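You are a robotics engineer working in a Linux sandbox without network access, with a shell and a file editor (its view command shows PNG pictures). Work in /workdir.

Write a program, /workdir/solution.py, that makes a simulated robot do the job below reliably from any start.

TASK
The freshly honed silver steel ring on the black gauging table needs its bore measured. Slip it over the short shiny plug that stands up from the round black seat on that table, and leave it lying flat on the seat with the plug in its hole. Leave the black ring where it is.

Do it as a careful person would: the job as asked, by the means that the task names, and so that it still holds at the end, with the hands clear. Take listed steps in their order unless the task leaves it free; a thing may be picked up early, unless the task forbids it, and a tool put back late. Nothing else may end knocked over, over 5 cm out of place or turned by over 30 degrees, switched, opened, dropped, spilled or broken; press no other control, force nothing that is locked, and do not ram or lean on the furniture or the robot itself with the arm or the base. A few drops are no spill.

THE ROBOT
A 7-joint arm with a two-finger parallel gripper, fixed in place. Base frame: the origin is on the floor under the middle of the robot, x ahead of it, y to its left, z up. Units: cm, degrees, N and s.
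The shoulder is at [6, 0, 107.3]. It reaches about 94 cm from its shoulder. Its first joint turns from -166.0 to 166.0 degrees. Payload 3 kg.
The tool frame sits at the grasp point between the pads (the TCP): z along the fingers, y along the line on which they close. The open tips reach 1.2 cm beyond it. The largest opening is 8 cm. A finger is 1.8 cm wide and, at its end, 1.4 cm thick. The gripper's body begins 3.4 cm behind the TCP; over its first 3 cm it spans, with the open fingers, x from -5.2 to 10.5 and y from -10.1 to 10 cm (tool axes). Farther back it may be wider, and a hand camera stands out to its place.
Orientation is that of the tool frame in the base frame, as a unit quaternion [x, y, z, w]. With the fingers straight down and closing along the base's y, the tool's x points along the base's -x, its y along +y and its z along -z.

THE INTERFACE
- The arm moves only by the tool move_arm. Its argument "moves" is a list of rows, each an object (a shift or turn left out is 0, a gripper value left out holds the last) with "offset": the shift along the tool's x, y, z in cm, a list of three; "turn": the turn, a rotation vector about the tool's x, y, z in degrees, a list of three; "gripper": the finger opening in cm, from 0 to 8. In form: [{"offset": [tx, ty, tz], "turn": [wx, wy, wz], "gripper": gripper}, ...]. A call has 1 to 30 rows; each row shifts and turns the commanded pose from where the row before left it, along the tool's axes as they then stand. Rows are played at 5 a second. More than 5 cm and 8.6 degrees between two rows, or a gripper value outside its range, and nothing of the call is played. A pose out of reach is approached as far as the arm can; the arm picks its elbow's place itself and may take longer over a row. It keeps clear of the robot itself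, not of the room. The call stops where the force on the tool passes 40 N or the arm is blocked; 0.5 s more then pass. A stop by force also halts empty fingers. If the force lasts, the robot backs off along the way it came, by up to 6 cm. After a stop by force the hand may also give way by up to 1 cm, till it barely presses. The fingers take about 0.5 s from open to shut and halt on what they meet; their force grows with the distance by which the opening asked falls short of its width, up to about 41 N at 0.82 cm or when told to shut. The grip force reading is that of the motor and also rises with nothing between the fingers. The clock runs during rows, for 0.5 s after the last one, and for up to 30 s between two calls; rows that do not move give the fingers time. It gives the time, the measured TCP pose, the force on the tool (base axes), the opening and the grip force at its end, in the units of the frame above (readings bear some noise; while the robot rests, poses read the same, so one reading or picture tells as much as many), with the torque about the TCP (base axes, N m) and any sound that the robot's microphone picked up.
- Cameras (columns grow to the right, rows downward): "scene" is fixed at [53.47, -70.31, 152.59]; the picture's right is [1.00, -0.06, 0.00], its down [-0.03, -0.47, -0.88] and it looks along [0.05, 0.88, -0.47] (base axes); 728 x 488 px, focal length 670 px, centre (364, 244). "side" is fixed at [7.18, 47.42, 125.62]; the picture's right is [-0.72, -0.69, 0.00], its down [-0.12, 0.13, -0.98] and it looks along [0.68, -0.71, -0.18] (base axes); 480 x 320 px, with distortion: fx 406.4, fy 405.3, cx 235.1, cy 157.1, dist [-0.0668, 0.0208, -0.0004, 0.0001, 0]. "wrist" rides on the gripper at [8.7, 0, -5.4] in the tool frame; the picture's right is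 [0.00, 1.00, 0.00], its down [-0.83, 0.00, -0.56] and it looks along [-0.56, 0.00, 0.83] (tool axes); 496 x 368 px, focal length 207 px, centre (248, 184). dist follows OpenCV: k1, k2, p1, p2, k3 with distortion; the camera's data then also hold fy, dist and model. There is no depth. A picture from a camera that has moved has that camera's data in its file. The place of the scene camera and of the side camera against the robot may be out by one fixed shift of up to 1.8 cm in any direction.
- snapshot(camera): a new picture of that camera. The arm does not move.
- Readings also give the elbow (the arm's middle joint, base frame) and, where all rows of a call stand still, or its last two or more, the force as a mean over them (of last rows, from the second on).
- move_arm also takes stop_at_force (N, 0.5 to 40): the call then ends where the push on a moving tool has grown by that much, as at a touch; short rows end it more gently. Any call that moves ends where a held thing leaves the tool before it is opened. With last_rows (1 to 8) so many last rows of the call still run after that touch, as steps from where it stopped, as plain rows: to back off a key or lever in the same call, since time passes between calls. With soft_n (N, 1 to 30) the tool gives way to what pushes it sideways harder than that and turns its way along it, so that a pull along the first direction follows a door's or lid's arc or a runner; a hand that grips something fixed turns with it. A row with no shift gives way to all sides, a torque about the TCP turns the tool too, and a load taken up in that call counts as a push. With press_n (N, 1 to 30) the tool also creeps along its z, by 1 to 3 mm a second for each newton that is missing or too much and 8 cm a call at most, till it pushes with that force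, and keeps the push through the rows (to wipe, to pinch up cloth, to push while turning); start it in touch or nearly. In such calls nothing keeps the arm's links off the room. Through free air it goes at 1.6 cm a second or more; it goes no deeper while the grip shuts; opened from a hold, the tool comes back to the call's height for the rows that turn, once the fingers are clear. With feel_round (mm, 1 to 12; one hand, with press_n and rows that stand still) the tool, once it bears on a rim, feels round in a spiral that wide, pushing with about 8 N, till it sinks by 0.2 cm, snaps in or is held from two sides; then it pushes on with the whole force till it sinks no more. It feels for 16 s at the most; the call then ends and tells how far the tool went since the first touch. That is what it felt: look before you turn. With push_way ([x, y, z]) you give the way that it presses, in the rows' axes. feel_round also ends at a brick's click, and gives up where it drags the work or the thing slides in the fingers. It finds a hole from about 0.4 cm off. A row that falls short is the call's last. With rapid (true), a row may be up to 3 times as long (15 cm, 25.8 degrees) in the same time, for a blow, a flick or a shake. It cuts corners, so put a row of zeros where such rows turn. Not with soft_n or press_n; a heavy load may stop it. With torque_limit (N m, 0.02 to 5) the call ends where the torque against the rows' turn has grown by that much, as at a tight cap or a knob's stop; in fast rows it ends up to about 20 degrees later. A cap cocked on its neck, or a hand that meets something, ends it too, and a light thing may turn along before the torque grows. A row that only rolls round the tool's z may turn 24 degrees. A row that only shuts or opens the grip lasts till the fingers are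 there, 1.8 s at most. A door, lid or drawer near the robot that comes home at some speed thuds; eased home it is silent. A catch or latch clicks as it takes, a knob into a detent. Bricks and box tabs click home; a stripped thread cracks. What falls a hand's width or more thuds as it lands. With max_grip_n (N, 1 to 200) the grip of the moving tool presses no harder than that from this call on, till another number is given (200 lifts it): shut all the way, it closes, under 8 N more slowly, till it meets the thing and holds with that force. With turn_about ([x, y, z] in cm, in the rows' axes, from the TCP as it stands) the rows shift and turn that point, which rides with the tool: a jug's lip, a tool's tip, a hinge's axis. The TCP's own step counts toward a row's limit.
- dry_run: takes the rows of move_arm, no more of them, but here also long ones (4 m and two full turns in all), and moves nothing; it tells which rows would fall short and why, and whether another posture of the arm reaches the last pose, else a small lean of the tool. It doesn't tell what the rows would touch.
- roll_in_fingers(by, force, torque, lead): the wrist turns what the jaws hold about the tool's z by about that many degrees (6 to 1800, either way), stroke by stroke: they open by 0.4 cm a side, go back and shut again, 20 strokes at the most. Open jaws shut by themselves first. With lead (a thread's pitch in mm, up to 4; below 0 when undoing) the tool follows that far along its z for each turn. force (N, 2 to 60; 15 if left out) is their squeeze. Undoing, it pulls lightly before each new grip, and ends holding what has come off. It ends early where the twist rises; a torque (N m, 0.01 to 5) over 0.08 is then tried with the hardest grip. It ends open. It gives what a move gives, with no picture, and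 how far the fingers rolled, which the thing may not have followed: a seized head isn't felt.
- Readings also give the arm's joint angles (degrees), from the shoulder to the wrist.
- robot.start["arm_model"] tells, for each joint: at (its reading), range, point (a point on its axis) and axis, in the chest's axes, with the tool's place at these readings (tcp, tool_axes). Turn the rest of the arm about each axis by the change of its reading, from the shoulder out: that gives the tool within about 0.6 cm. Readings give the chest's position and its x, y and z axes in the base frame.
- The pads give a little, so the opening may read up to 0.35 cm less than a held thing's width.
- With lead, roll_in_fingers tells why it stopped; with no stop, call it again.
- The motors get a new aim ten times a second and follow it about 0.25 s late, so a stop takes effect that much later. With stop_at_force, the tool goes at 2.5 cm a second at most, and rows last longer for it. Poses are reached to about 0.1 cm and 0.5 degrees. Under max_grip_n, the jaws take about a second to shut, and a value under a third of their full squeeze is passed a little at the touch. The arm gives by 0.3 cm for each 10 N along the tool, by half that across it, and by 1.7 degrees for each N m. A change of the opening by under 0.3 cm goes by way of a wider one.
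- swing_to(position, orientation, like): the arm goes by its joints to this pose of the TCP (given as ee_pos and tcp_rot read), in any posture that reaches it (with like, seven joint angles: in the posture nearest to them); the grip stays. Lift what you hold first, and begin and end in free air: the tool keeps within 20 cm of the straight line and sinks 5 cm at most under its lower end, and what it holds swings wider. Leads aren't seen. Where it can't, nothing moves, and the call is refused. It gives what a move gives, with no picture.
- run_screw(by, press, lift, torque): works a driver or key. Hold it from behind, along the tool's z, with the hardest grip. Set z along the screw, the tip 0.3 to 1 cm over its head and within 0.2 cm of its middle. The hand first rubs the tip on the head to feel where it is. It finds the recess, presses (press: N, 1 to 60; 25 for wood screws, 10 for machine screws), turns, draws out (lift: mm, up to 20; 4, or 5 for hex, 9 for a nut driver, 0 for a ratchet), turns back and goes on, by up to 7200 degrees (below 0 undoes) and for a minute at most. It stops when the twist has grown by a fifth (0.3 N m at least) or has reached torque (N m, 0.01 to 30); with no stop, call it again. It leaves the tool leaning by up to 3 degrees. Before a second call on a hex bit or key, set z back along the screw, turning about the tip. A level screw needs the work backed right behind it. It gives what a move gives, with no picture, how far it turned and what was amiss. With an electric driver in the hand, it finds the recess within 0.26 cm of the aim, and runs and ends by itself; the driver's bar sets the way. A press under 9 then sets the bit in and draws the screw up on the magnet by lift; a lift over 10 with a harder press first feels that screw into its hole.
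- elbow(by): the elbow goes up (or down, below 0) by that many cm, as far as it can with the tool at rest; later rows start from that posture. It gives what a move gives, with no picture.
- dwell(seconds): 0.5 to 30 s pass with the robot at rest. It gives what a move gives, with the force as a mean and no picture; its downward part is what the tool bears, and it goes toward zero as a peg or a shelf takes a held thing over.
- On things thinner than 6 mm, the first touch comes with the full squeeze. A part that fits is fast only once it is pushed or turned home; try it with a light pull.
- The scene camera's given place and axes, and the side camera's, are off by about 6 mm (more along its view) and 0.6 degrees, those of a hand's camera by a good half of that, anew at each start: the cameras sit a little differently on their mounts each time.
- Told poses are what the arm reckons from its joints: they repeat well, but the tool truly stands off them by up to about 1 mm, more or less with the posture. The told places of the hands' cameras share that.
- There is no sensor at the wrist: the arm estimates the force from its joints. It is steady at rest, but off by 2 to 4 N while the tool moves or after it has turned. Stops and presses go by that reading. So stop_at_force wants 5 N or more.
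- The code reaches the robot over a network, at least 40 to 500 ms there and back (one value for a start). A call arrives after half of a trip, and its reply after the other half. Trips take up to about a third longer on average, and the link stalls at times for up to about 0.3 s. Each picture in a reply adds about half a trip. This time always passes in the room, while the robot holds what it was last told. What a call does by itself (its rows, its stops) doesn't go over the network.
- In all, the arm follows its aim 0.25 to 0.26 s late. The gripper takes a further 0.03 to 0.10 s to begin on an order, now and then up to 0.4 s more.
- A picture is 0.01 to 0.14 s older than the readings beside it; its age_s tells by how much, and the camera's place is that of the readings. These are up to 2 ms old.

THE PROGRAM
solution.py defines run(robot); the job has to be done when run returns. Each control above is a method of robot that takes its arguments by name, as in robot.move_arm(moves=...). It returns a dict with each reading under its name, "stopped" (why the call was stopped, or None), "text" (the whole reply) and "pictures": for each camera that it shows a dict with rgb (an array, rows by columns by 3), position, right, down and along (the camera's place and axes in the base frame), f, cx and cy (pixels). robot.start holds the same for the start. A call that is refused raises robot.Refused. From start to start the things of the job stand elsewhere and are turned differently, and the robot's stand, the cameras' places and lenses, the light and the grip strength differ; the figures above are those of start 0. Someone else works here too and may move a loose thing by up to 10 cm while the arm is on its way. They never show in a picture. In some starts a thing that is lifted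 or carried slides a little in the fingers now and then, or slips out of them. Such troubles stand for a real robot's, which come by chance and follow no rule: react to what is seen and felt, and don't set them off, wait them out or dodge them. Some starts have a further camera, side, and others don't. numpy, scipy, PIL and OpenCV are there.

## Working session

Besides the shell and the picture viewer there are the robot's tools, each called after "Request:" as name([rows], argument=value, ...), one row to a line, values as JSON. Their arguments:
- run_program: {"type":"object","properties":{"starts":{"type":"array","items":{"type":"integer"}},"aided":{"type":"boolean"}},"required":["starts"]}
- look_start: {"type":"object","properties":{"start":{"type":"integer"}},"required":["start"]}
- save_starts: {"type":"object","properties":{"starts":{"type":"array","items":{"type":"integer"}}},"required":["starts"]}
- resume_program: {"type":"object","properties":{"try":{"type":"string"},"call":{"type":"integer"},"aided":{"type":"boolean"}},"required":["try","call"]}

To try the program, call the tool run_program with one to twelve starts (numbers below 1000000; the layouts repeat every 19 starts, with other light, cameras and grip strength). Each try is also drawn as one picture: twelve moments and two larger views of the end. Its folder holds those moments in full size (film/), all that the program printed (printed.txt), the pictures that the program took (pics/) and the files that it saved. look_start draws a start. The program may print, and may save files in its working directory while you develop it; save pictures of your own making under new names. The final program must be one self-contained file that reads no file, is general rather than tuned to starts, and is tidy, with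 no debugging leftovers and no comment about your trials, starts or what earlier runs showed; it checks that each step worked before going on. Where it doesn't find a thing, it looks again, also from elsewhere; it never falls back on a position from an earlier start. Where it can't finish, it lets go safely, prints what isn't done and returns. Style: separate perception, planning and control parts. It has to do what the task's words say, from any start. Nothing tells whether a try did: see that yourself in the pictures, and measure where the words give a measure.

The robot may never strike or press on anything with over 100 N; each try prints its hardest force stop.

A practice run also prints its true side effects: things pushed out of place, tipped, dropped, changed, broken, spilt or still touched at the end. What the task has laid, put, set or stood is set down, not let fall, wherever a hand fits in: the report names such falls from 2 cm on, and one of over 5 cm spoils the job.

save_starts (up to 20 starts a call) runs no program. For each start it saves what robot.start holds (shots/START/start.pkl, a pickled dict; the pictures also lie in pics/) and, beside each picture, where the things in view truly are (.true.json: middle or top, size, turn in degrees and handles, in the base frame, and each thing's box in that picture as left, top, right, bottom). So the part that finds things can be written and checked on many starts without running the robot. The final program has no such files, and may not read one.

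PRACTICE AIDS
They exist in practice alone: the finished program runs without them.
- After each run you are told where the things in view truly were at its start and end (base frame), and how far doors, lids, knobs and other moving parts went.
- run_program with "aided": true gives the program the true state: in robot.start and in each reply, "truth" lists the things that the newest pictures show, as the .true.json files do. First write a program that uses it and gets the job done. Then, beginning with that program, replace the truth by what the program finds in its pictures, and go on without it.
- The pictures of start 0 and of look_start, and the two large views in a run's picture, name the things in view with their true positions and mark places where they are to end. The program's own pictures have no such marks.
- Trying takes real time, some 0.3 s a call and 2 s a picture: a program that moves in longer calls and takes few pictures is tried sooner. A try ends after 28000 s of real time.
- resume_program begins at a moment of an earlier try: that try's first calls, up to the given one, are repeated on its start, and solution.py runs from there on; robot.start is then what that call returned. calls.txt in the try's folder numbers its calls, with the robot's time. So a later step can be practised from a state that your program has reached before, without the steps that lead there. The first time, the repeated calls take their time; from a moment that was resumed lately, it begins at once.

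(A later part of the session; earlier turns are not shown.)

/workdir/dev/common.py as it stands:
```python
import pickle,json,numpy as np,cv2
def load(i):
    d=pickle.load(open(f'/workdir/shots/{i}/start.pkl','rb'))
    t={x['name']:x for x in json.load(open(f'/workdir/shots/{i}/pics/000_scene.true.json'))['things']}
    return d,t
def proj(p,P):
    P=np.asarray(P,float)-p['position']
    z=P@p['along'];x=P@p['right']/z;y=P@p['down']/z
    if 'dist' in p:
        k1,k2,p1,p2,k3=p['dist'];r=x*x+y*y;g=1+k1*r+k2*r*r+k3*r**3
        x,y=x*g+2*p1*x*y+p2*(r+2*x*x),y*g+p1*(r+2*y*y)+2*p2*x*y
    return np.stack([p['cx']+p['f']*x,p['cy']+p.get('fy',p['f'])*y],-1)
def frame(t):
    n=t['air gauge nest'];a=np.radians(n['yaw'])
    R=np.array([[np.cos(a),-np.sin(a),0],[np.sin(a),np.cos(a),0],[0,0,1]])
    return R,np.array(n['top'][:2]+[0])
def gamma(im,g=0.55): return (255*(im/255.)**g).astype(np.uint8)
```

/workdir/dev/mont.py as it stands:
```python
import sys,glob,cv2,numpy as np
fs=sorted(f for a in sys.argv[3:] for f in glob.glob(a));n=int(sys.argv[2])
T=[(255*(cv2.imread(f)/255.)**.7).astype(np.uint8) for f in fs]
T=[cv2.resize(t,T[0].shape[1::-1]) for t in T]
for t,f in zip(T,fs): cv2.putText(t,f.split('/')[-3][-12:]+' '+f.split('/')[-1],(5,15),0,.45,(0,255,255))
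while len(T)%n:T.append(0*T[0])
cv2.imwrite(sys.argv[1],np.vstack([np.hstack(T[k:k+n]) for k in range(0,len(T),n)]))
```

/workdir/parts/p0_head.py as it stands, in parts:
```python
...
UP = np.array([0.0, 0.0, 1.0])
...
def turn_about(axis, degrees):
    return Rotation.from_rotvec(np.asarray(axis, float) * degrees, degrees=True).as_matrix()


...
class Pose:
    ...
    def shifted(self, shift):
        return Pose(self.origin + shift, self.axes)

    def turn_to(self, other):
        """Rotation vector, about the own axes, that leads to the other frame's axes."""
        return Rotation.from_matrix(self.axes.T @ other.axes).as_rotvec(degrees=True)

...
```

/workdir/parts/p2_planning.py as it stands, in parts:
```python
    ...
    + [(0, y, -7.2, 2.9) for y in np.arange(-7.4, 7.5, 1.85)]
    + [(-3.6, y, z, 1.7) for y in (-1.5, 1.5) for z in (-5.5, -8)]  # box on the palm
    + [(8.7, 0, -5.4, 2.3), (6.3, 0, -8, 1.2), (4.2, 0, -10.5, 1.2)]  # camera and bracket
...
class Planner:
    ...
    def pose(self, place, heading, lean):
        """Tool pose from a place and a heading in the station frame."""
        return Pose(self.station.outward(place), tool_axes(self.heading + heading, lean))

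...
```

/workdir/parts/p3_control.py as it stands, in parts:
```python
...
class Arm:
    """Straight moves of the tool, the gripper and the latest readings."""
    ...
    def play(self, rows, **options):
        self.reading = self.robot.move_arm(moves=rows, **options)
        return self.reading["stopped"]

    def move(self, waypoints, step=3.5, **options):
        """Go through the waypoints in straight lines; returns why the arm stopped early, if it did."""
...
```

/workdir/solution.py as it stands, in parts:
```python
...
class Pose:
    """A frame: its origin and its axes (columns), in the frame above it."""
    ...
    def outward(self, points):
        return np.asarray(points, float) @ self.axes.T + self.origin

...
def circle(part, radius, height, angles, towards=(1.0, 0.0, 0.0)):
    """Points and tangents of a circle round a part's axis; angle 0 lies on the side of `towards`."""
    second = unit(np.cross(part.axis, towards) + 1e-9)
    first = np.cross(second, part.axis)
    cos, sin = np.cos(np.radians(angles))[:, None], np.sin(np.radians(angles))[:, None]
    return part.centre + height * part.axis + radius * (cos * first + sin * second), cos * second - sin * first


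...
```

```bash
cd /workdir; head -30 runs/003_start14/printed.txt | cut -c1-260; echo; head -12 runs/003_start1/printed.txt | cut -c1-260; python3 dev/mont.py /tmp/a.png 4 'runs/003_start3/pics/*wrist.png';python3 -c "
import pickle
for s in (14,1,3):
  for e in pickle.load(open(f'runs/003_start{s}/log.pkl','rb')): print(s,e['tag'],e['reading']['joint angles'],e['reading']['elbow'],e['reading']['wrist_torque'])"
```

```text
view0 [-22.  -2.  18.] t 3.6 stop None err [-0.02 -0.02  0.05] [0.18 0.25 0.14] F [-0.1, 0.7, 0.1] open 7.99 0.0
view1 [-7.  3. 12.] t 5.5 stop None err [-0.01  0.03 -0.04] [0.22 0.15 0.1 ] F [0.9, -0.9, 0.7] open 7.99 0.1
view2 [-13.   3.  10.] t 7.9 stop None err [-0.01  0.02  0.01] [-0.09  0.1   0.36] F [0.4, 1.1, 1.9] open 7.99 0.1
view3 [-6.  2. 11.] t 10.5 stop None err [-0.03  0.01 -0.09] [-0.27  0.07  0.03] F [1.2, -0.6, 2.2] open 7.99 0.1
view4 [-5.  3. 12.] t 13.0 stop None err [-0.04 -0.07  0.04] [0.22 0.13 0.23] F [0.8, -0.3, 0.9] open 7.99 0.0
grasp [-2.8 10.6  1.1] room 1.5840302512899327 heading -20.0 lean 14.999999999999996
above t 15.7 stop None err [ 0.17 -1.04 -0.  ] [-2.84  1.15  2.03] F [9.7, -18.2, -2.6] open 7.99 0.1
{'name': 'honed ring', 'centre': [69.5, 10.2, 96.6], 'size': [6.0, 6.0, 2.2], 'yaw': 0.0, 'tilt': 0, 'foot_top_z': [95.5, 97.7]}
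down t 17.0 stop stopped in row 2: the force on the tool changed by as much as was asked; the commanded pose now lies on the row's line, as far along as the tool got err [0. 0. 0.] [0. 0. 0.] F [-0.3, -1.6, -4.0] open 7.99 0.2
grip t 18.7 stop None err [ 0.05 -0.11  0.18] [-0.2  -0.25  0.25] F [0.2, -4.0, -2.1] open 0.0 16.3
{'name': 'honed ring', 'centre': [69.5, 10.2, 96.6], 'size': [6.0, 6.0, 2.2], 'yaw': 0.0, 'tilt': 0, 'foot_top_z': [95.5, 97.7]}
lift t 20.0 stop None err [ 0.21 -1.04 -0.05] [-2.37  0.81  2.08] F [8.4, -20.1, -9.6] open 0.0 16.6
{'name': 'honed ring', 'centre': [69.5, 10.2, 96.6], 'size': [6.0, 6.0, 2.2], 'yaw': 0.0, 'tilt': 0, 'foot_top_z': [95.5, 97.7]}
held Part(centre=array([0.84190644, 0.89004661, 3.1783031 ]), axis=array([-2.58819045e-01, -5.04363255e-18, -9.65925826e-01]))
[array([-1.3,  3.6, 10.4])]
near t 21.5 stop stopped in row 4: the force on the tool passed its limit at 40 N (the readings are from after the stop); the commanded pose is now the measured one err [0. 0. 0.] [0. 0. 0.] F [0.2, -1.0, 1.1] open 0.0 0.1
{'name': 'honed ring', 'centre': [69.5, 10.2, 96.6], 'size': [6.0, 6.0, 2.2], 'yaw': 0.0, 'tilt': 0, 'foot_top_z': [95.5, 97.7]}
hover t 24.0 stop None err [ 0.03  0.2  -0.19] [-0.67 -0.76 -1.04] F [0.0, 0.6, -0.4] open 0.0 0.1
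{'name': 'honed ring', 'centre': [69.5, 10.2, 96.6], 'size': [6.0, 6.0, 2.2], 'yaw': 0.0, 'tilt': 0, 'foot_top_z': [95.5, 97.7]}
insert t 27.1 stop stopped in row 11: the force on the tool changed by as much as was asked; the commanded pose now lies on the row's line, as far along as the tool got err [0. 0. 0.] [0. 0. 0.] F [-1.7, -0.1, 0.4] open 0.0 0.0
time: 27.1
ee_pos: [76.13, 0.76, 101.63]
tcp_rot: [-0.026, 0.99, 0.007, 0.136]
ft_force: [-1.7, -0.1, 0.4]
wrist_torque: [-0.04, -0.22, 0.11]
opening: 0.0
grasp_force: 0.0
joint angles: [42.7, 31.5, -49.1, 99.8, 34.1, 46.6, -23.0]
elbow: [25.68, 9.69, 131.4]
joints allow a turn about the tool's z of: [150.0, -200.0]

view0 [-22.  -2.  18.] t 2.9 stop None err [-0.01  0.06 -0.07] [-0.07  0.24 -0.07] F [2.9, -1.0, -0.2] open 8.0 0.0
view1 [-7.  3. 12.] t 5.4 stop None err [-0.06  0.07  0.06] [-0.24 -0.22  0.05] F [2.6, -1.7, -1.6] open 8.0 0.2
view2 [-13.   3.  10.] t 8.3 stop None err [-0.01  0.06  0.09] [-0.04  0.01  0.1 ] F [2.9, -3.5, -0.9] open 8.0 0.1
view3 [-6.  2. 11.] t 11.3 stop None err [-0.03  0.04  0.01] [-0.16 -0.13  0.01] F [1.8, -2.7, 0.0] open 8.0 0.0
view4 [-5.  3. 12.] t 14.3 stop None err [0.03 0.01 0.01] [0. 0. 0.] F [2.0, -1.7, 1.4] open 8.0 0.1
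grasp [-4.5  6.5  1.1] room 1.953722585348495 heading -30.0 lean 14.999999999999996
above t 16.8 stop None err [0.   0.03 0.1 ] [-0.14  0.03 -0.11] F [2.0, -0.8, -0.5] open 8.0 0.0
{'name': 'honed ring', 'centre': [74.5, 5.7, 96.6], 'size': [6.0, 6.0, 2.2], 'yaw': 0.0, 'tilt': 0, 'foot_top_z': [95.5, 97.7]}
down t 19.1 stop None err [-0.01  0.04  0.07] [-0.16  0.03 -0.23] F [-0.7, -1.8, 1.2] open 8.0 0.0
grip t 21.2 stop None err [-0.03  0.01  0.09] [-0.25  0.04 -0.1 ] F [0.0, -2.3, 0.7] open 5.98 23.0
{'name': 'honed ring', 'centre': [74.5, 5.7, 96.6], 'size': [6.0, 6.0, 2.2], 'yaw': 0.0, 'tilt': 0, 'foot_top_z': [95.5, 97.7]}
lift t 23.1 stop None err [0.03 0.01 0.05] [-0.13  0.14 -0.12] F [1.2, 1.3, -3.7] open 5.98 22.8
14 view0 [31.3, -17.9, -38.2, 126.7, -11.4, 58.1, -3.0] [5.6, -6.21, 139.4] [-0.06, 0.02, 0.19]
14 view1 [34.0, 8.1, -32.1, 113.0, -4.5, 47.5, 33.4] [17.9, 2.7, 137.59] [0.01, -0.01, 0.17]
14 view2 [38.7, -6.6, -38.3, 140.4, 17.1, 11.1, -28.2] [11.41, -2.2, 139.39] [-0.2, 0.21, 0.2]
14 view3 [38.7, 16.5, -44.7, 105.3, 29.1, 58.9, -75.6] [20.99, 4.59, 135.91] [0.07, 0.07, -0.05]
14 view4 [47.1, 25.3, -53.7, 95.1, 21.3, 70.6, -18.0] [23.1, 8.61, 133.8] [0.1, -0.13, 0.19]
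14 above [58.1, 22.9, -53.2, 114.1, 30.2, 40.8, -12.2] [20.49, 10.79, 134.5] [1.89, 0.73, -0.01]
14 down [57.3, 23.1, -52.2, 114.0, 30.6, 40.9, -12.5] [20.7, 10.8, 134.4] [-0.21, -0.15, -0.28]
14 grip [57.2, 22.8, -52.2, 114.0, 30.6, 40.7, -12.5] [20.7, 10.7, 134.5] [0.16, -0.12, -0.19]
14 lift [58.0, 22.7, -52.9, 114.4, 29.3, 40.1, -11.4] [20.48, 10.78, 134.5] [1.46, 0.83, -0.39]
14 near [58.3, 23.1, -54.5, 111.9, 26.4, 41.4, -10.4] [20.48, 10.78, 134.5] [-0.05, 0.08, 0.06]
14 hover [43.0, 28.5, -50.2, 97.5, 30.0, 50.6, -20.4] [24.7, 8.8, 132.6] [-0.24, -0.03, -0.22]
14 insert [42.7, 31.5, -49.1, 99.8, 34.1, 46.6, -23.0] [25.68, 9.69, 131.4] [-0.04, -0.22, 0.11]
14 open [42.7, 31.5, -49.1, 99.8, 34.1, 46.6, -23.0] [25.68, 9.69, 131.4] [-0.01, -0.27, 0.16]
14 up [43.8, 28.2, -51.2, 96.9, 29.8, 51.7, -20.1] [24.5, 8.8, 132.69] [0.04, -0.1, 0.11]
14 away [60.4, 7.5, -64.4, 118.4, 12.0, 43.6, -12.8] [16.28, 3.01, 138.19] [-0.02, 0.09, 0.05]
1 view0 [11.5, -5.6, -20.2, 117.8, 0.0, 57.8, -10.9] [11.09, -1.9, 139.5] [0.08, 0.14, 0.06]
1 view1 [17.5, 15.7, -16.0, 101.8, -4.2, 50.0, 33.0] [22.09, 2.68, 135.62] [0.2, 0.23, -0.03]
1 view2 [8.1, 2.7, -7.2, 130.0, 27.9, 14.4, -36.0] [15.68, 0.32, 138.49] [0.29, 0.15, 0.1]
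1 view3 [2.9, 20.9, -5.7, 93.5, 17.7, 59.3, -67.5] [24.89, 0.09, 133.9] [-0.01, -0.18, -0.04]
1 view4 [15.3, 27.4, -17.3, 80.9, 8.2, 72.8, -9.5] [27.4, 3.31, 131.7] [0.1, 0.2, -0.09]
1 above [23.0, 22.1, -19.3, 105.3, 5.9, 39.2, 9.7] [24.61, 5.0, 133.68] [0.12, 0.13, 0.04]
1 down [22.5, 23.8, -18.7, 106.2, 6.6, 36.7, 9.3] [25.41, 5.2, 133.1] [0.13, 0.06, 0.1]
1 grip [22.5, 23.8, -18.7, 106.2, 6.6, 36.7, 9.3] [25.41, 5.2, 133.1] [0.13, 0.13, 0.06]
1 lift [22.7, 22.1, -19.0, 105.2, 5.8, 39.3, 9.8] [24.69, 4.89, 133.6] [-0.11, 0.08, -0.27]
1 near [20.1, 24.2, -19.0, 96.1, 6.7, 46.3, 7.5] [25.8, 4.4, 132.91] [0.0, 0.1, -0.08]
1 hover [15.9, 31.4, -18.1, 85.0, 9.2, 50.3, 4.4] [28.99, 3.91, 130.21] [-0.04, 0.05, 0.02]
1 insert [15.7, 32.3, -17.7, 87.0, 9.4, 47.1, 4.3] [29.3, 3.98, 129.8] [0.11, 0.08, -0.12]
1 open [15.7, 32.3, -17.6, 86.9, 9.4, 47.2, 4.3] [29.3, 3.98, 129.8] [0.16, 0.01, -0.09]
1 up [15.7, 29.9, -18.0, 83.2, 8.3, 53.2, 4.9] [28.4, 3.61, 130.81] [-0.11, 0.05, -0.21]
1 away [14.3, 12.1, -17.6, 107.0, 6.7, 46.8, -8.5] [20.51, 1.11, 136.59] [0.0, 0.05, -0.13]
3 view0 [-30.6, 12.5, -34.5, 97.9, 12.1, 63.0, -25.8] [15.19, -10.92, 136.69] [-0.12, 0.21, -0.05]
3 view1 [-24.0, 32.9, -34.0, 81.3, 14.5, 57.0, 15.3] [25.11, -13.49, 130.12] [-0.33, 0.05, -0.2]
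3 view2 [-38.6, 15.3, -15.3, 112.1, 39.2, 24.1, -51.2] [17.21, -11.72, 135.71] [-0.03, 0.27, -0.21]
3 view3 [-46.5, 38.6, -12.2, 65.9, 22.7, 71.7, -74.3] [22.61, -20.1, 127.0] [-0.17, 0.05, 0.11]
3 view4 [-38.3, 45.2, -23.0, 53.2, 16.2, 84.1, -18.7] [25.81, -19.69, 124.22] [-0.15, -0.1, -0.28]
3 above [-24.4, 33.2, -26.2, 92.1, 20.8, 39.0, -10.5] [25.89, -13.01, 129.7] [-0.2, 0.1, 0.01]
3 down [-24.9, 34.7, -25.3, 92.9, 21.7, 36.7, -11.2] [26.39, -13.41, 129.0] [0.14, -0.01, -0.02]
3 grip [-24.9, 34.7, -25.3, 92.9, 21.7, 36.7, -11.2] [26.39, -13.41, 129.0] [0.08, -0.1, -0.04]
3 lift [-24.6, 33.2, -26.0, 92.1, 20.6, 39.0, -10.5] [25.89, -13.11, 129.68] [-0.02, 0.06, -0.07]
3 near [-29.4, 37.5, -25.7, 79.2, 21.0, 47.3, -11.6] [26.11, -15.5, 127.82] [0.19, 0.1, -0.16]
3 hover [-35.6, 46.0, -24.2, 64.3, 22.4, 53.4, -12.5] [26.79, -18.98, 123.79] [-0.03, -0.06, -0.19]
3 insert [-35.5, 46.7, -23.7, 65.8, 22.7, 51.4, -12.8] [27.01, -19.1, 123.5] [0.26, 0.25, 0.14]
3 open [-35.6, 46.7, -23.7, 65.6, 22.7, 51.5, -12.8] [27.01, -19.1, 123.5] [0.2, 0.18, -0.01]
3 up [-36.2, 45.2, -24.2, 60.7, 21.4, 57.6, -11.5] [26.41, -19.1, 124.19] [0.31, 0.15, -0.11]
3 away [-33.9, 28.0, -25.8, 86.0, 18.3, 54.8, -21.2] [21.71, -14.92, 131.68] [0.06, -0.05, 0.04]
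```

View /workdir/runs/003_start14/film.png

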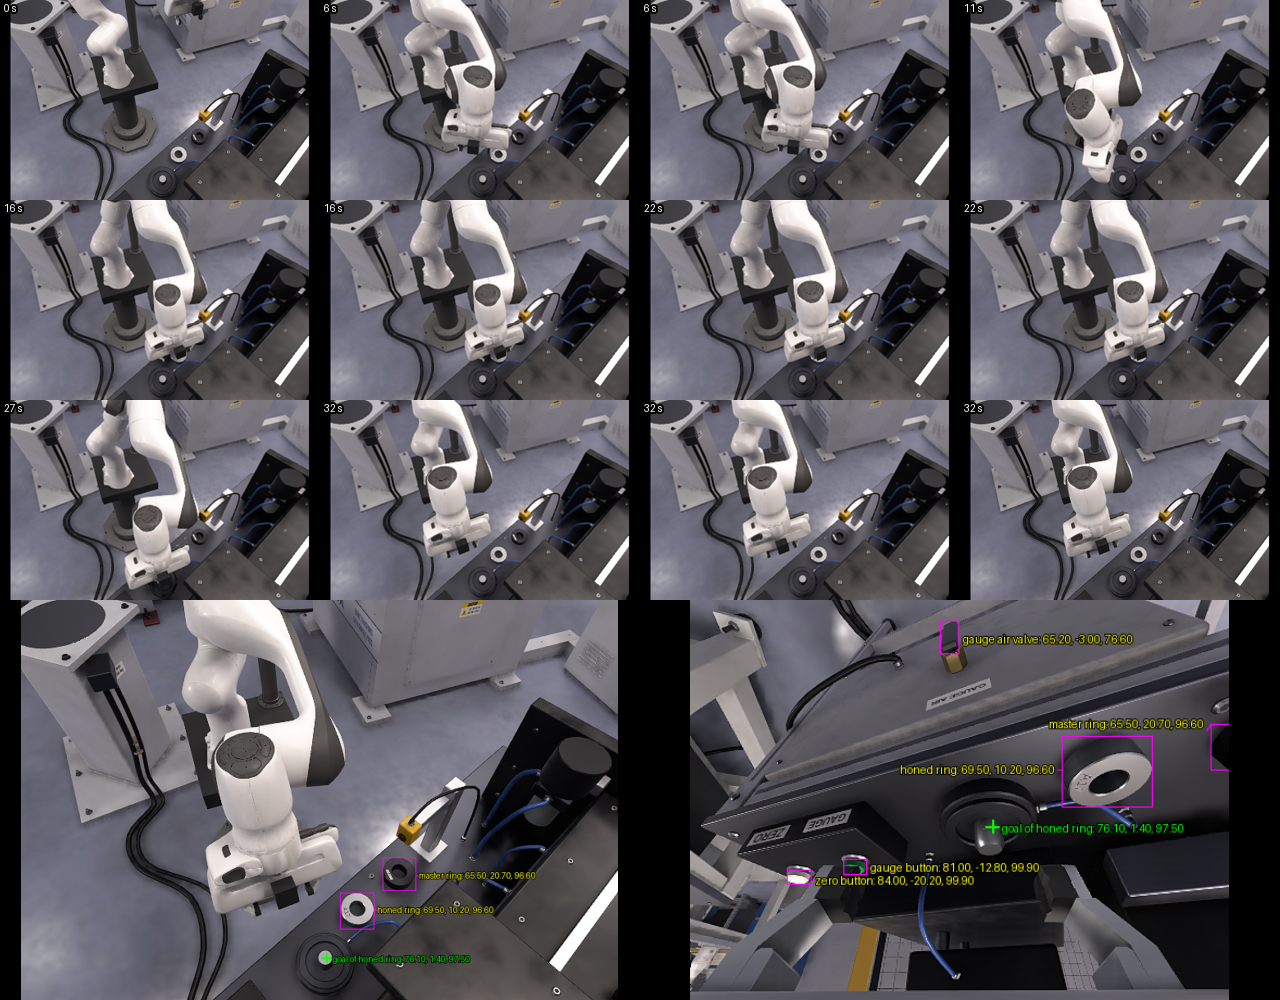

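View /tmp/a.png

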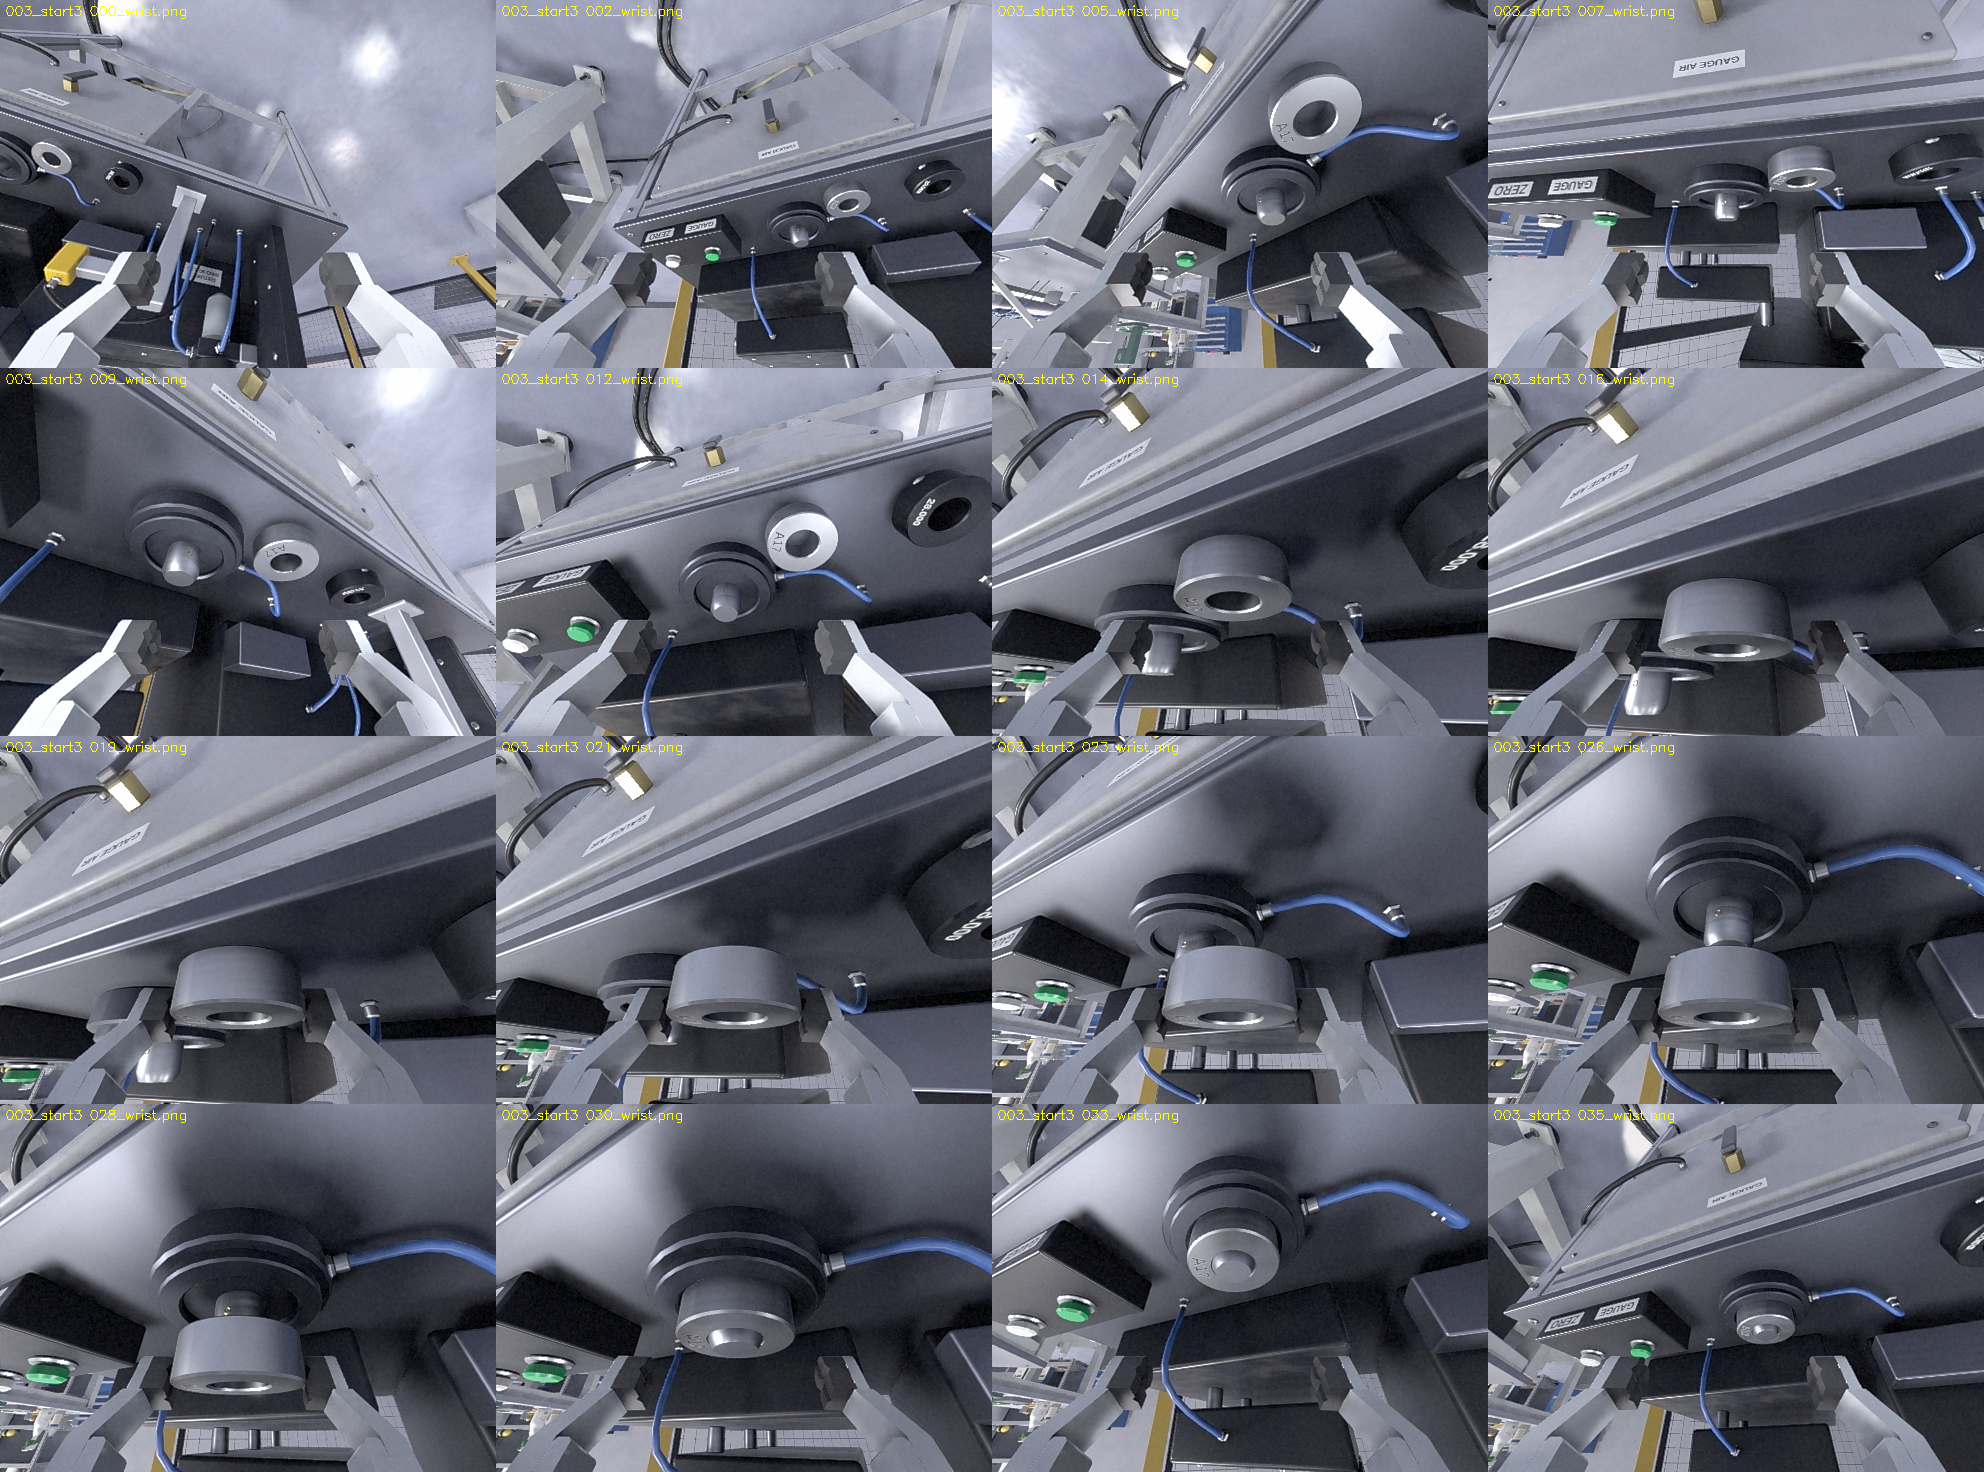

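```bash
cd /workdir/dev; cat > hand.py <<'E'
from common import *
import sys;sys.path.insert(0,'/workdir')
from solution import *
from PIL import Image
T=[]
for i,c in [(7,'scene'),(9,'scene'),(15,'scene'),(4,'scene'),(13,'scene'),(5,'scene'),(14,'scene'),(3,'scene')]:
    d,t=load(i);p=dict(d['pictures'][c]);b=t['honed ring']['box'];R=Pose(np.array(d['ee_pos']),Rotation.from_quat(d['tcp_rot']).as_matrix())
    c0=np.array(t['honed ring']['centre']);sh=(proj(p,c0)-[(b[0]+b[2])/2,(b[1]+b[3])/2]);dist=(c0-p['position'])@p['along']
    p['position']=p['position']+(sh[0]*p['right']+sh[1]*p['down'])*dist/p['f']
    s=1.8;u,v=proj(p,R.outward([0,0,-9]));p['cx']+=135-u;p['cy']+=135-v
    im=cv2.resize(cv2.warpAffine(p['rgb'],np.array([[1,0,135-u],[0,1,135-v]]),(270,270)),None,fx=s,fy=s,interpolation=cv2.INTER_CUBIC)
    for z,col in((-3.4,(255,0,0)),(-10,(0,200,0)),(-13,(0,0,255))):
        cv2.polylines(im,[(proj(p,R.outward([[-3,-10,z],[3,-10,z],[3,10,z],[-3,10,z]]))*s).astype(np.int32)],True,col,1)
    for y in(-4,4): cv2.circle(im,tuple((proj(p,R.outward([0,y,1.2]))*s).astype(int)),3,(255,0,255),-1)
    T.append(im)
Image.fromarray(np.vstack([np.hstack(T[:4]),np.hstack(T[4:])])).save('/tmp/a.png')
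E
python3 hand.py
```

```text
(no output)
```

View /tmp/a.png

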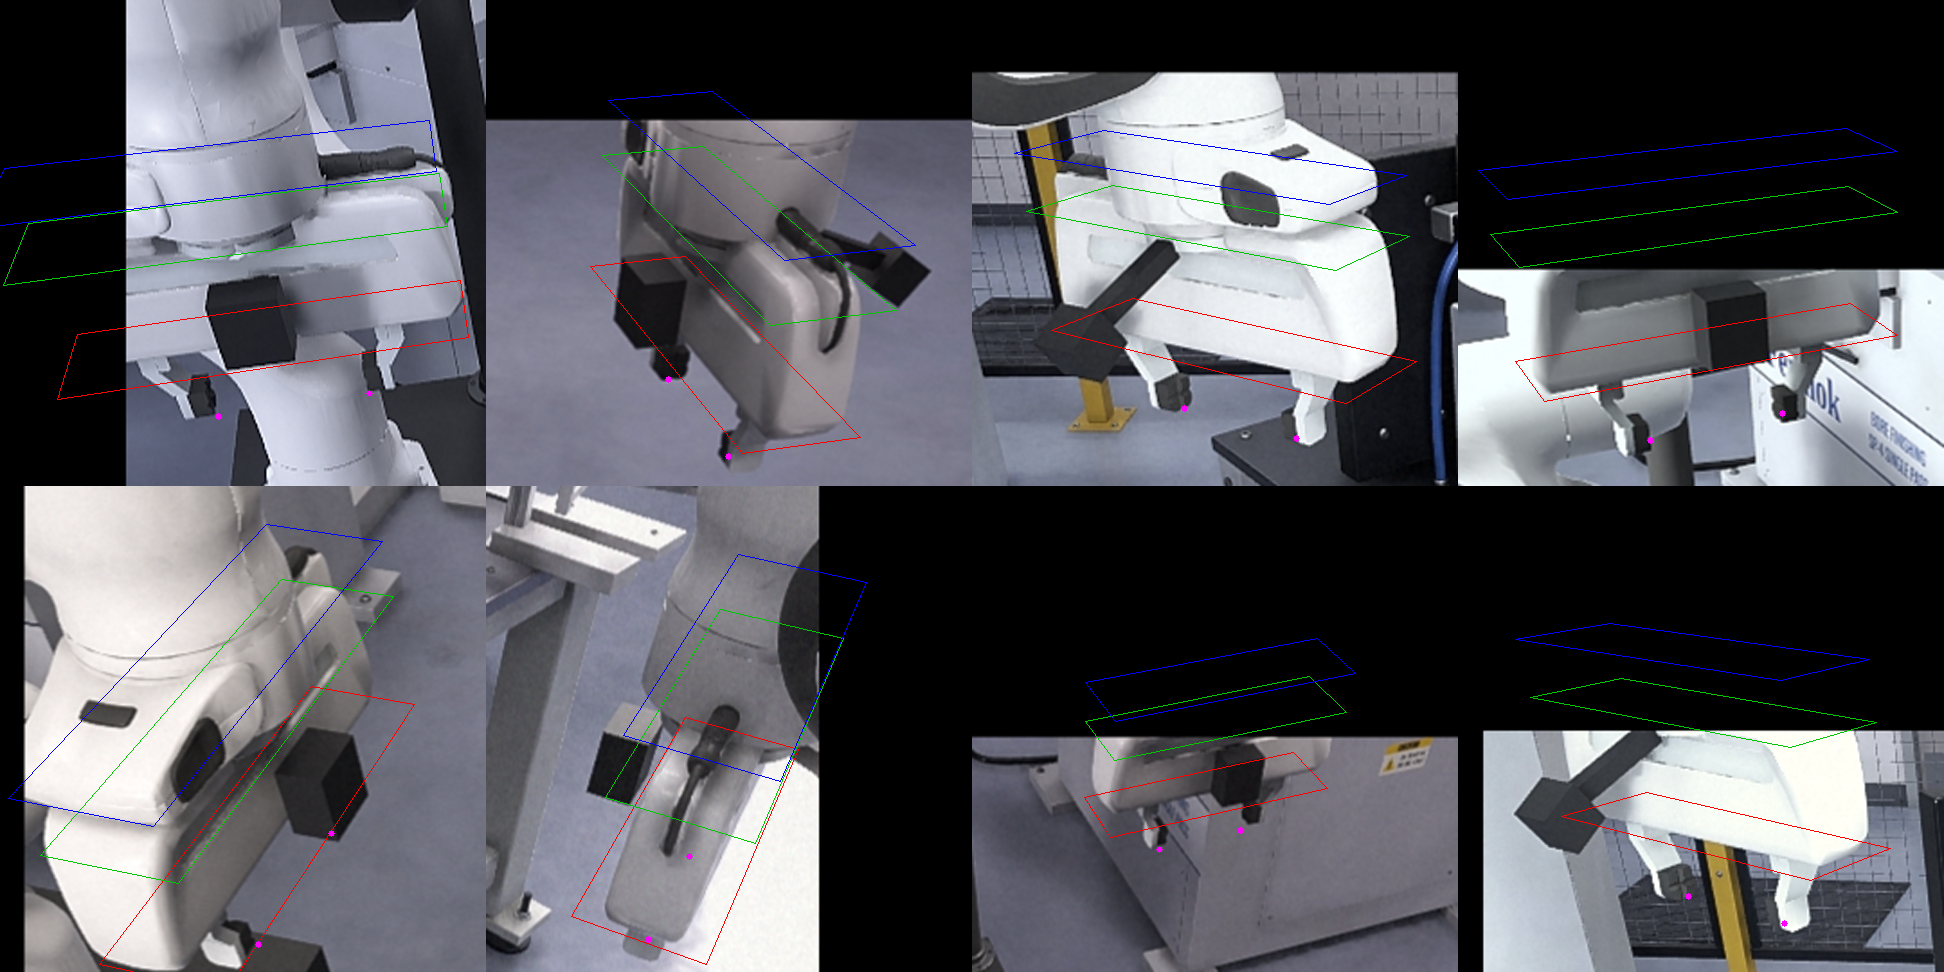

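View /workdir/runs/003_start14/film/04_16s.png

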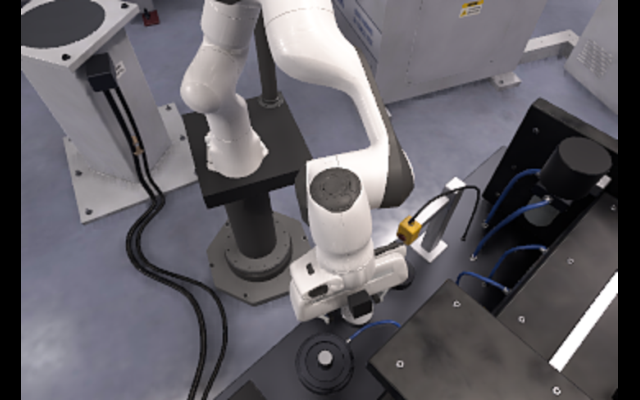

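```bash
cd /workdir/parts; python3 - <<'E'
s=open('p2_planning.py').read()
s=s.replace("    + [(-3.6, y, z, 1.7)","    + [(0, y, -11.2, 1.5) for y in (4.5, 5.8, 7.1, 8.4)]            # cable plug\n    + [(-3.6, y, z, 1.7)")
open('p2_planning.py','w').write(s)
E
cat > dbg_ins.py <<'E'
def run(robot):
    arm=Arm(robot)
    def tr():
        r=robot.snapshot(camera='wrist');return {t['name']:t for t in r['truth']}
    T=tr();n=T['air gauge nest']
    station=Pose(np.array(n['top'])-UP*2,turn_about(UP,n['yaw']+22))
    hov=arm.pose
    def say(tag,st):
        r=arm.reading;t=tr()['honed ring']
        print(tag,'t',r['time'],'|',(st or '')[:70],'| d',(arm.pose.origin-hov.origin).round(2),hov.turn_to(arm.pose).round(1),'F',r['ft_force'],r['wrist_torque'],'ring',(np.array(t['centre'])-n['top']).round(1),t['tilt'], r['text'].split('\n')[13:])
    def back():
        arm.aim=arm.pose
        arm.move([arm.pose.shifted(UP*(hov.origin[2]-arm.pose.origin[2]))],step=.7);arm.move([hov]);say('  back',None)
    for name,off in [('stiff',(0,0)),('press',(0,0)),('soft',(0,0)),('press',(.15,0)),('soft',(.15,0)),('press',(0,.2)),('soft',(0,.2)),('feel',(0,.2)),('feel',(-.35,0))]:
        h=hov.shifted([*off,-.5]);arm.move([h]);down=(-UP@h.axes).tolist()
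        if name=='stiff': st=arm.move([h.shifted(-UP*3.8)],step=.3,stop_at_force=20)
        if name=='soft': st=arm.move([h.shifted(-UP*3.8)],step=.3,stop_at_force=20,soft_n=3)
        if name=='press': st=arm.play([{}]*20,press_n=10,push_way=down,soft_n=3)
        if name=='feel': st=arm.play([{}]*10,press_n=12,push_way=down,feel_round=4)
        say(f'{name} {off}',st);back()
E
cat p0_head.py p2_planning.py p3_control.py dbg_ins.py > ../solution.py; cd ..; python3 dev/tplan.py; cat runs/003_start1/calls.txt | sed -n 18,26p
```

```text
(-6.7, 4.2) (86.1, 1.4) 1.94 -25 15 0.97 2.97 place -25 2.41 0.3
    in  [[-4.8, 6.5, 4.4]] 2.04
    out [[-4.8, 6.5, 6.3], [-1.1, 4.1, 8.2], [-0.1, 0.1, 8.2]] -0.08 0.44
(-6.6, 8.8) (76.1, 1.4) 1.01 10 15 0.51 1.46 place 10 2.41 0.3
    in  [[-3.0, 5.6, 7.4], [-3.0, 10.6, 4.4]] 1.09
    out [[-1.2, 4.0, 8.2], [-0.2, -0.0, 8.2]] 0.8 0.53
(-6.6, 7.4) (76.1, 1.4) 1.35 -45 10 0.78 2.48 place -25 2.45 0.32
    in  [[-3.4, 9.4, 4.3]] 1.44
    out [[-3.4, 9.4, 6.2], [-1.1, 4.0, 8.1], [-0.1, 0.0, 8.1]] 0.96 0.48
(-6.4, 11.4) (86.1, 1.4) 1.5 50 20 0.75 1.5 place 20 2.36 0.29
    in  [[-1.8, 12.8, 4.4]] 1.71
    out [[-1.8, 12.8, 6.3], [-1.2, 3.9, 8.2], [-0.2, -0.1, 8.2]] 0.99 0.44
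(-6.6, 5.2) (87.9, -7.8) 1.43 -35 15 0.92 2.5 place -25 1.57 0.25
    in  [[-4.3, 7.4, 4.4]] 1.43
    out [[-4.3, 7.4, 8.2], [-0.1, 0.1, 8.2]] 0.84 0.38
(-10, 16) (87.9, -7.8) 0.99 -10 35 2.4 1.35 place -10 1.99 0.25
    in  [[-10.6, 13.6, 6.5], [-3.6, 18.6, 4.5]] 0.94
    out [[-3.6, 8.6, 5.5], [-1.3, 4.1, 8.3], [-0.3, 0.1, 8.3]] 0.82 1.43
(-10, 16) (76, 1.4) 0.99 -10 35 2.4 1.35 place -10 1.99 0.3
    in  [[-10.6, 13.6, 6.5], [-3.6, 18.6, 4.5]] 0.94
    out [[-3.6, 8.6, 5.5], [-1.3, 4.1, 8.3], [-0.3, 0.1, 8.3]] 0.82 1.62
(-3, 13) (87.9, -7.8) 0.11 -5 30 0.7 0.32 place -5 2.29 0.29
    in  [[-12.0, 3.0, 12.0], [-5.2, 13.2, 4.5], [1.8, 13.2, 4.5]] 0.11
    there is no clear way for the hand
(1, 9) (87.9, -7.8) -0.67 40 20 0.47 -0.67 place 10 1.78 0.25
    in  [[-5.0, -2.0, 12.0], [4.1, 7.8, 4.4]] -0.29
    out [[-1.2, 4.0, 8.2], [-0.2, -0.0, 8.2]] -0.29 1.85
18 23.4 s snapshot
19 25.6 s move_arm
20 25.9 s snapshot
21 27.9 s move_arm
22 28.2 s snapshot
23 30.7 s move_arm
24 30.9 s snapshot
25 32.7 s move_arm
26 33.0 s snapshot
```

Request:
resume_program(try="003_start1", call=21, aided=true)

```text
start 1: the program ran to its end; ended at 119 s after 55 calls; force stops 3, the hardest at 40 N; side effects: none; picture: runs/004_start1/film.png
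truly, at the start (base frame, cm): honed ring middle [74.5, 5.7, 96.6], turned 0.0 degrees; air gauge nest top [81.1, 1.4, 97.5], turned 0.0 degrees
truly, at the end (base frame, cm): honed ring middle [81.1, 1.4, 98.6], turned -6.0 degrees; air gauge nest top [81.1, 1.4, 97.5], turned 0.0 degrees; gauge button middle [86.0, -12.8, 99.9], slid to -0.0 (shut 0.0, open 0.4); master ring middle [70.5, 16.2, 96.6], turned 0.0 degrees; zero button middle [89.0, -20.2, 99.9], slid to -0.0 (shut 0.0, open 0.4); gauge air valve middle [70.2, -3.0, 76.6], turned to 0.0 degrees (shut 0.0, open 90.0)
truly, parts that move: gauge button slides from 0 (shut) to 4 (open) mm: -0 at the start, -0 to -0 on the way, -0 at the end; zero button slides from 0 (shut) to 4 (open) mm: -0 at the start, -0 to -0 on the way, -0 at the end; gauge air valve turns from 0 (shut) to 90 (open) degrees: 0 at the start, 0 to 0 on the way, 0 at the end
-0.08, -0.26] ring [ 0.1 -0.1  4.4] 0 []
press (0.15, 0) t 61.7 |  | d [ 0.23 -0.15 -1.59] [-2.2  2.2 -0.5] F [3.1, 0.3, 4.9] [-0.14, 0.16, -0.28] ring [ 0.2 -0.1  3.2] 7 []
  back t 65.0 |  | d [-0.05  0.02 -0.64] [-0.3  0.7 -0.2] F [1.5, -0.7, -5.2] [0.09, 0.17, -0.25] ring [0.  0.1 3.4] 1 []
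soft (0.15, 0) t 68.8 | stopped in row 8: the force on the tool changed by as much as was aske | d [ 0.15 -0.03 -1.45] [-0.5 -0.1 -0.2] F [0.8, -0.9, -2.6] [0.17, 0.02, 0.19] ring [0.1 0.  3. ] 3 []
  back t 72.1 |  | d [ 0.04 -0.06  0.04] [-0.2  0.3 -0.2] F [0.3, 0.5, 0.4] [-0.08, 0.12, -0.02] ring [0.1 0.1 3. ] 4 []
press (0, 0.2) t 78.5 |  | d [-0.03  0.21 -0.62] [ 1.  -0.1 -0.5] F [-1.7, 0.3, 9.1] [-0.16, 0.02, 0.03] ring [0.1 0.1 3. ] 4 []
  back t 81.3 |  | d [ 0.03 -0.08 -0.61] [-0.   0.2 -0.2] F [0.2, 0.0, 0.1] [-0.14, 0.08, -0.08] ring [0.1 0.1 3. ] 4 []
soft (0, 0.2) t 85.1 | stopped in row 7: the force on the tool passed its limit at 40 N (the  | d [-0.05 -0.03 -2.12] [ 1.2  0.7 -0.4] F [-0.1, -1.9, 2.5] [0.29, -0.02, 0.15] ring [0.  0.  1.1] 0 ['stopped in row 7: the force on the tool passed its limit at 40 N (the readings are from after the stop); the commanded pose is now the measured one']
  back t 88.5 |  | d [0.05 0.05 0.02] [-0.2  0.  -0.1] F [0.0, 0.6, 0.1] [0.03, -0.12, -0.13] ring [0.  0.  1.1] 0 []
feel (0, 0.2) t 98.6 | stopped in row 10: the force on the tool passed its limit at 40 N (the | d [-0.03  0.78 -2.13] [0.2 0.2 0.3] F [0.2, -0.3, 2.2] [-0.13, -0.19, 0.01] ring [0.  0.  1.1] 0 ['chest axes: [[1.0, 0.0, 0.0001], [0.0, 1.0, 0.0], [-0.0001, 0.0, 1.0]]', 'stops so far: 2, the hardest at 40 N', 'stopped in row 10: the force on the tool passed its limit at 40 N (the readings are from after the stop); the commanded pose is now the measured one']
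  back t 102.0 |  | d [ 0.05 -0.03  0.  ] [-0.2 -0.2  0. ] F [1.0, 1.1, 0.4] [-0.15, 0.05, -0.09] ring [0.  0.  1.1] 0 []
feel (-0.35, 0) t 115.4 | stopped in row 10: the force on the tool passed its limit at 40 N (the | d [-0.62  0.29 -2.16] [-0.  -0.1  0. ] F [-1.2, 1.0, 3.7] [-0.03, -0.06, 0.0] ring [0.  0.  1.1] 0 ['chest axes: [[1.0, 0.0, 0.0001], [0.0, 1.0, 0.0], [-0.0001, 0.0, 1.0]]', 'stops so far: 3, the hardest at 40 N', 'stopped in row 10: the force on the tool passed its limit at 40 N (the readings are from after the stop); the commanded pose is now the measured one']
  back t 118.9 |  | d [ 0.01 -0.03 -0.13] [-0.  -0.2  0. ] F [0.1, 1.7, 0.7] [-0.1, -0.04, 0.05] ring [0.  0.  1.1] 0 []
```

```bash
cd /workdir; cut -c1-250 runs/004_start1/printed.txt | head -12;  python3 dev/mont.py /tmp/a.png 4 'runs/004_start1/pics/*wrist.png'
```

```text
stiff (0, 0) t 32.8 | stopped in row 13: the force on the tool changed by as much as was ask | d [ 0.08 -0.05 -2.42] [-0.1 -0.7 -0.2] F [-0.4, -0.2, -5.9] [0.13, 0.01, 0.12] ring [0.1 0.  3. ] 3 []
  back t 36.3 |  | d [-0.04  0.1   0.06] [0.4 0.3 0.2] F [-0.5, 0.6, -4.3] [-0.07, 0.03, -0.14] ring [0.  0.1 4.8] 2 []
press (0, 0) t 42.7 |  | d [-0.02 -0.02 -2.63] [-0.5  0.6 -0.3] F [1.6, -1.6, -1.8] [-0.08, 0.0, 0.09] ring [0.  0.  2.1] 0 []
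  back t 46.1 |  | d [-0.08  0.07  0.01] [-0.   0.2 -0.1] F [0.1, 1.1, -4.6] [-0.1, 0.03, -0.18] ring [0.  0.1 4.7] 1 []
soft (0, 0) t 51.4 |  | d [-0.05  0.   -3.64] [-0.  -0.  -0.1] F [-0.1, -0.6, 3.8] [0.07, 0.09, 0.01] ring [0.  0.  1.1] 0 []
  back t 55.2 |  | d [ 0.01 -0.11 -0.35] [ 0.1  0.3 -0.1] F [0.1, 0.1, -5.3] [-0.1, -0.08, -0.26] ring [ 0.1 -0.1  4.4] 0 []
press (0.15, 0) t 61.7 |  | d [ 0.23 -0.15 -1.59] [-2.2  2.2 -0.5] F [3.1, 0.3, 4.9] [-0.14, 0.16, -0.28] ring [ 0.2 -0.1  3.2] 7 []
  back t 65.0 |  | d [-0.05  0.02 -0.64] [-0.3  0.7 -0.2] F [1.5, -0.7, -5.2] [0.09, 0.17, -0.25] ring [0.  0.1 3.4] 1 []
soft (0.15, 0) t 68.8 | stopped in row 8: the force on the tool changed by as much as was aske | d [ 0.15 -0.03 -1.45] [-0.5 -0.1 -0.2] F [0.8, -0.9, -2.6] [0.17, 0.02, 0.19] ring [0.1 0.  3. ] 3 []
  back t 72.1 |  | d [ 0.04 -0.06  0.04] [-0.2  0.3 -0.2] F [0.3, 0.5, 0.4] [-0.08, 0.12, -0.02] ring [0.1 0.1 3. ] 4 []
press (0, 0.2) t 78.5 |  | d [-0.03  0.21 -0.62] [ 1.  -0.1 -0.5] F [-1.7, 0.3, 9.1] [-0.16, 0.02, 0.03] ring [0.1 0.1 3. ] 4 []
  back t 81.3 |  | d [ 0.03 -0.08 -0.61] [-0.   0.2 -0.2] F [0.2, 0.0, 0.1] [-0.14, 0.08, -0.08] ring [0.1 0.1 3. ] 4 []
```

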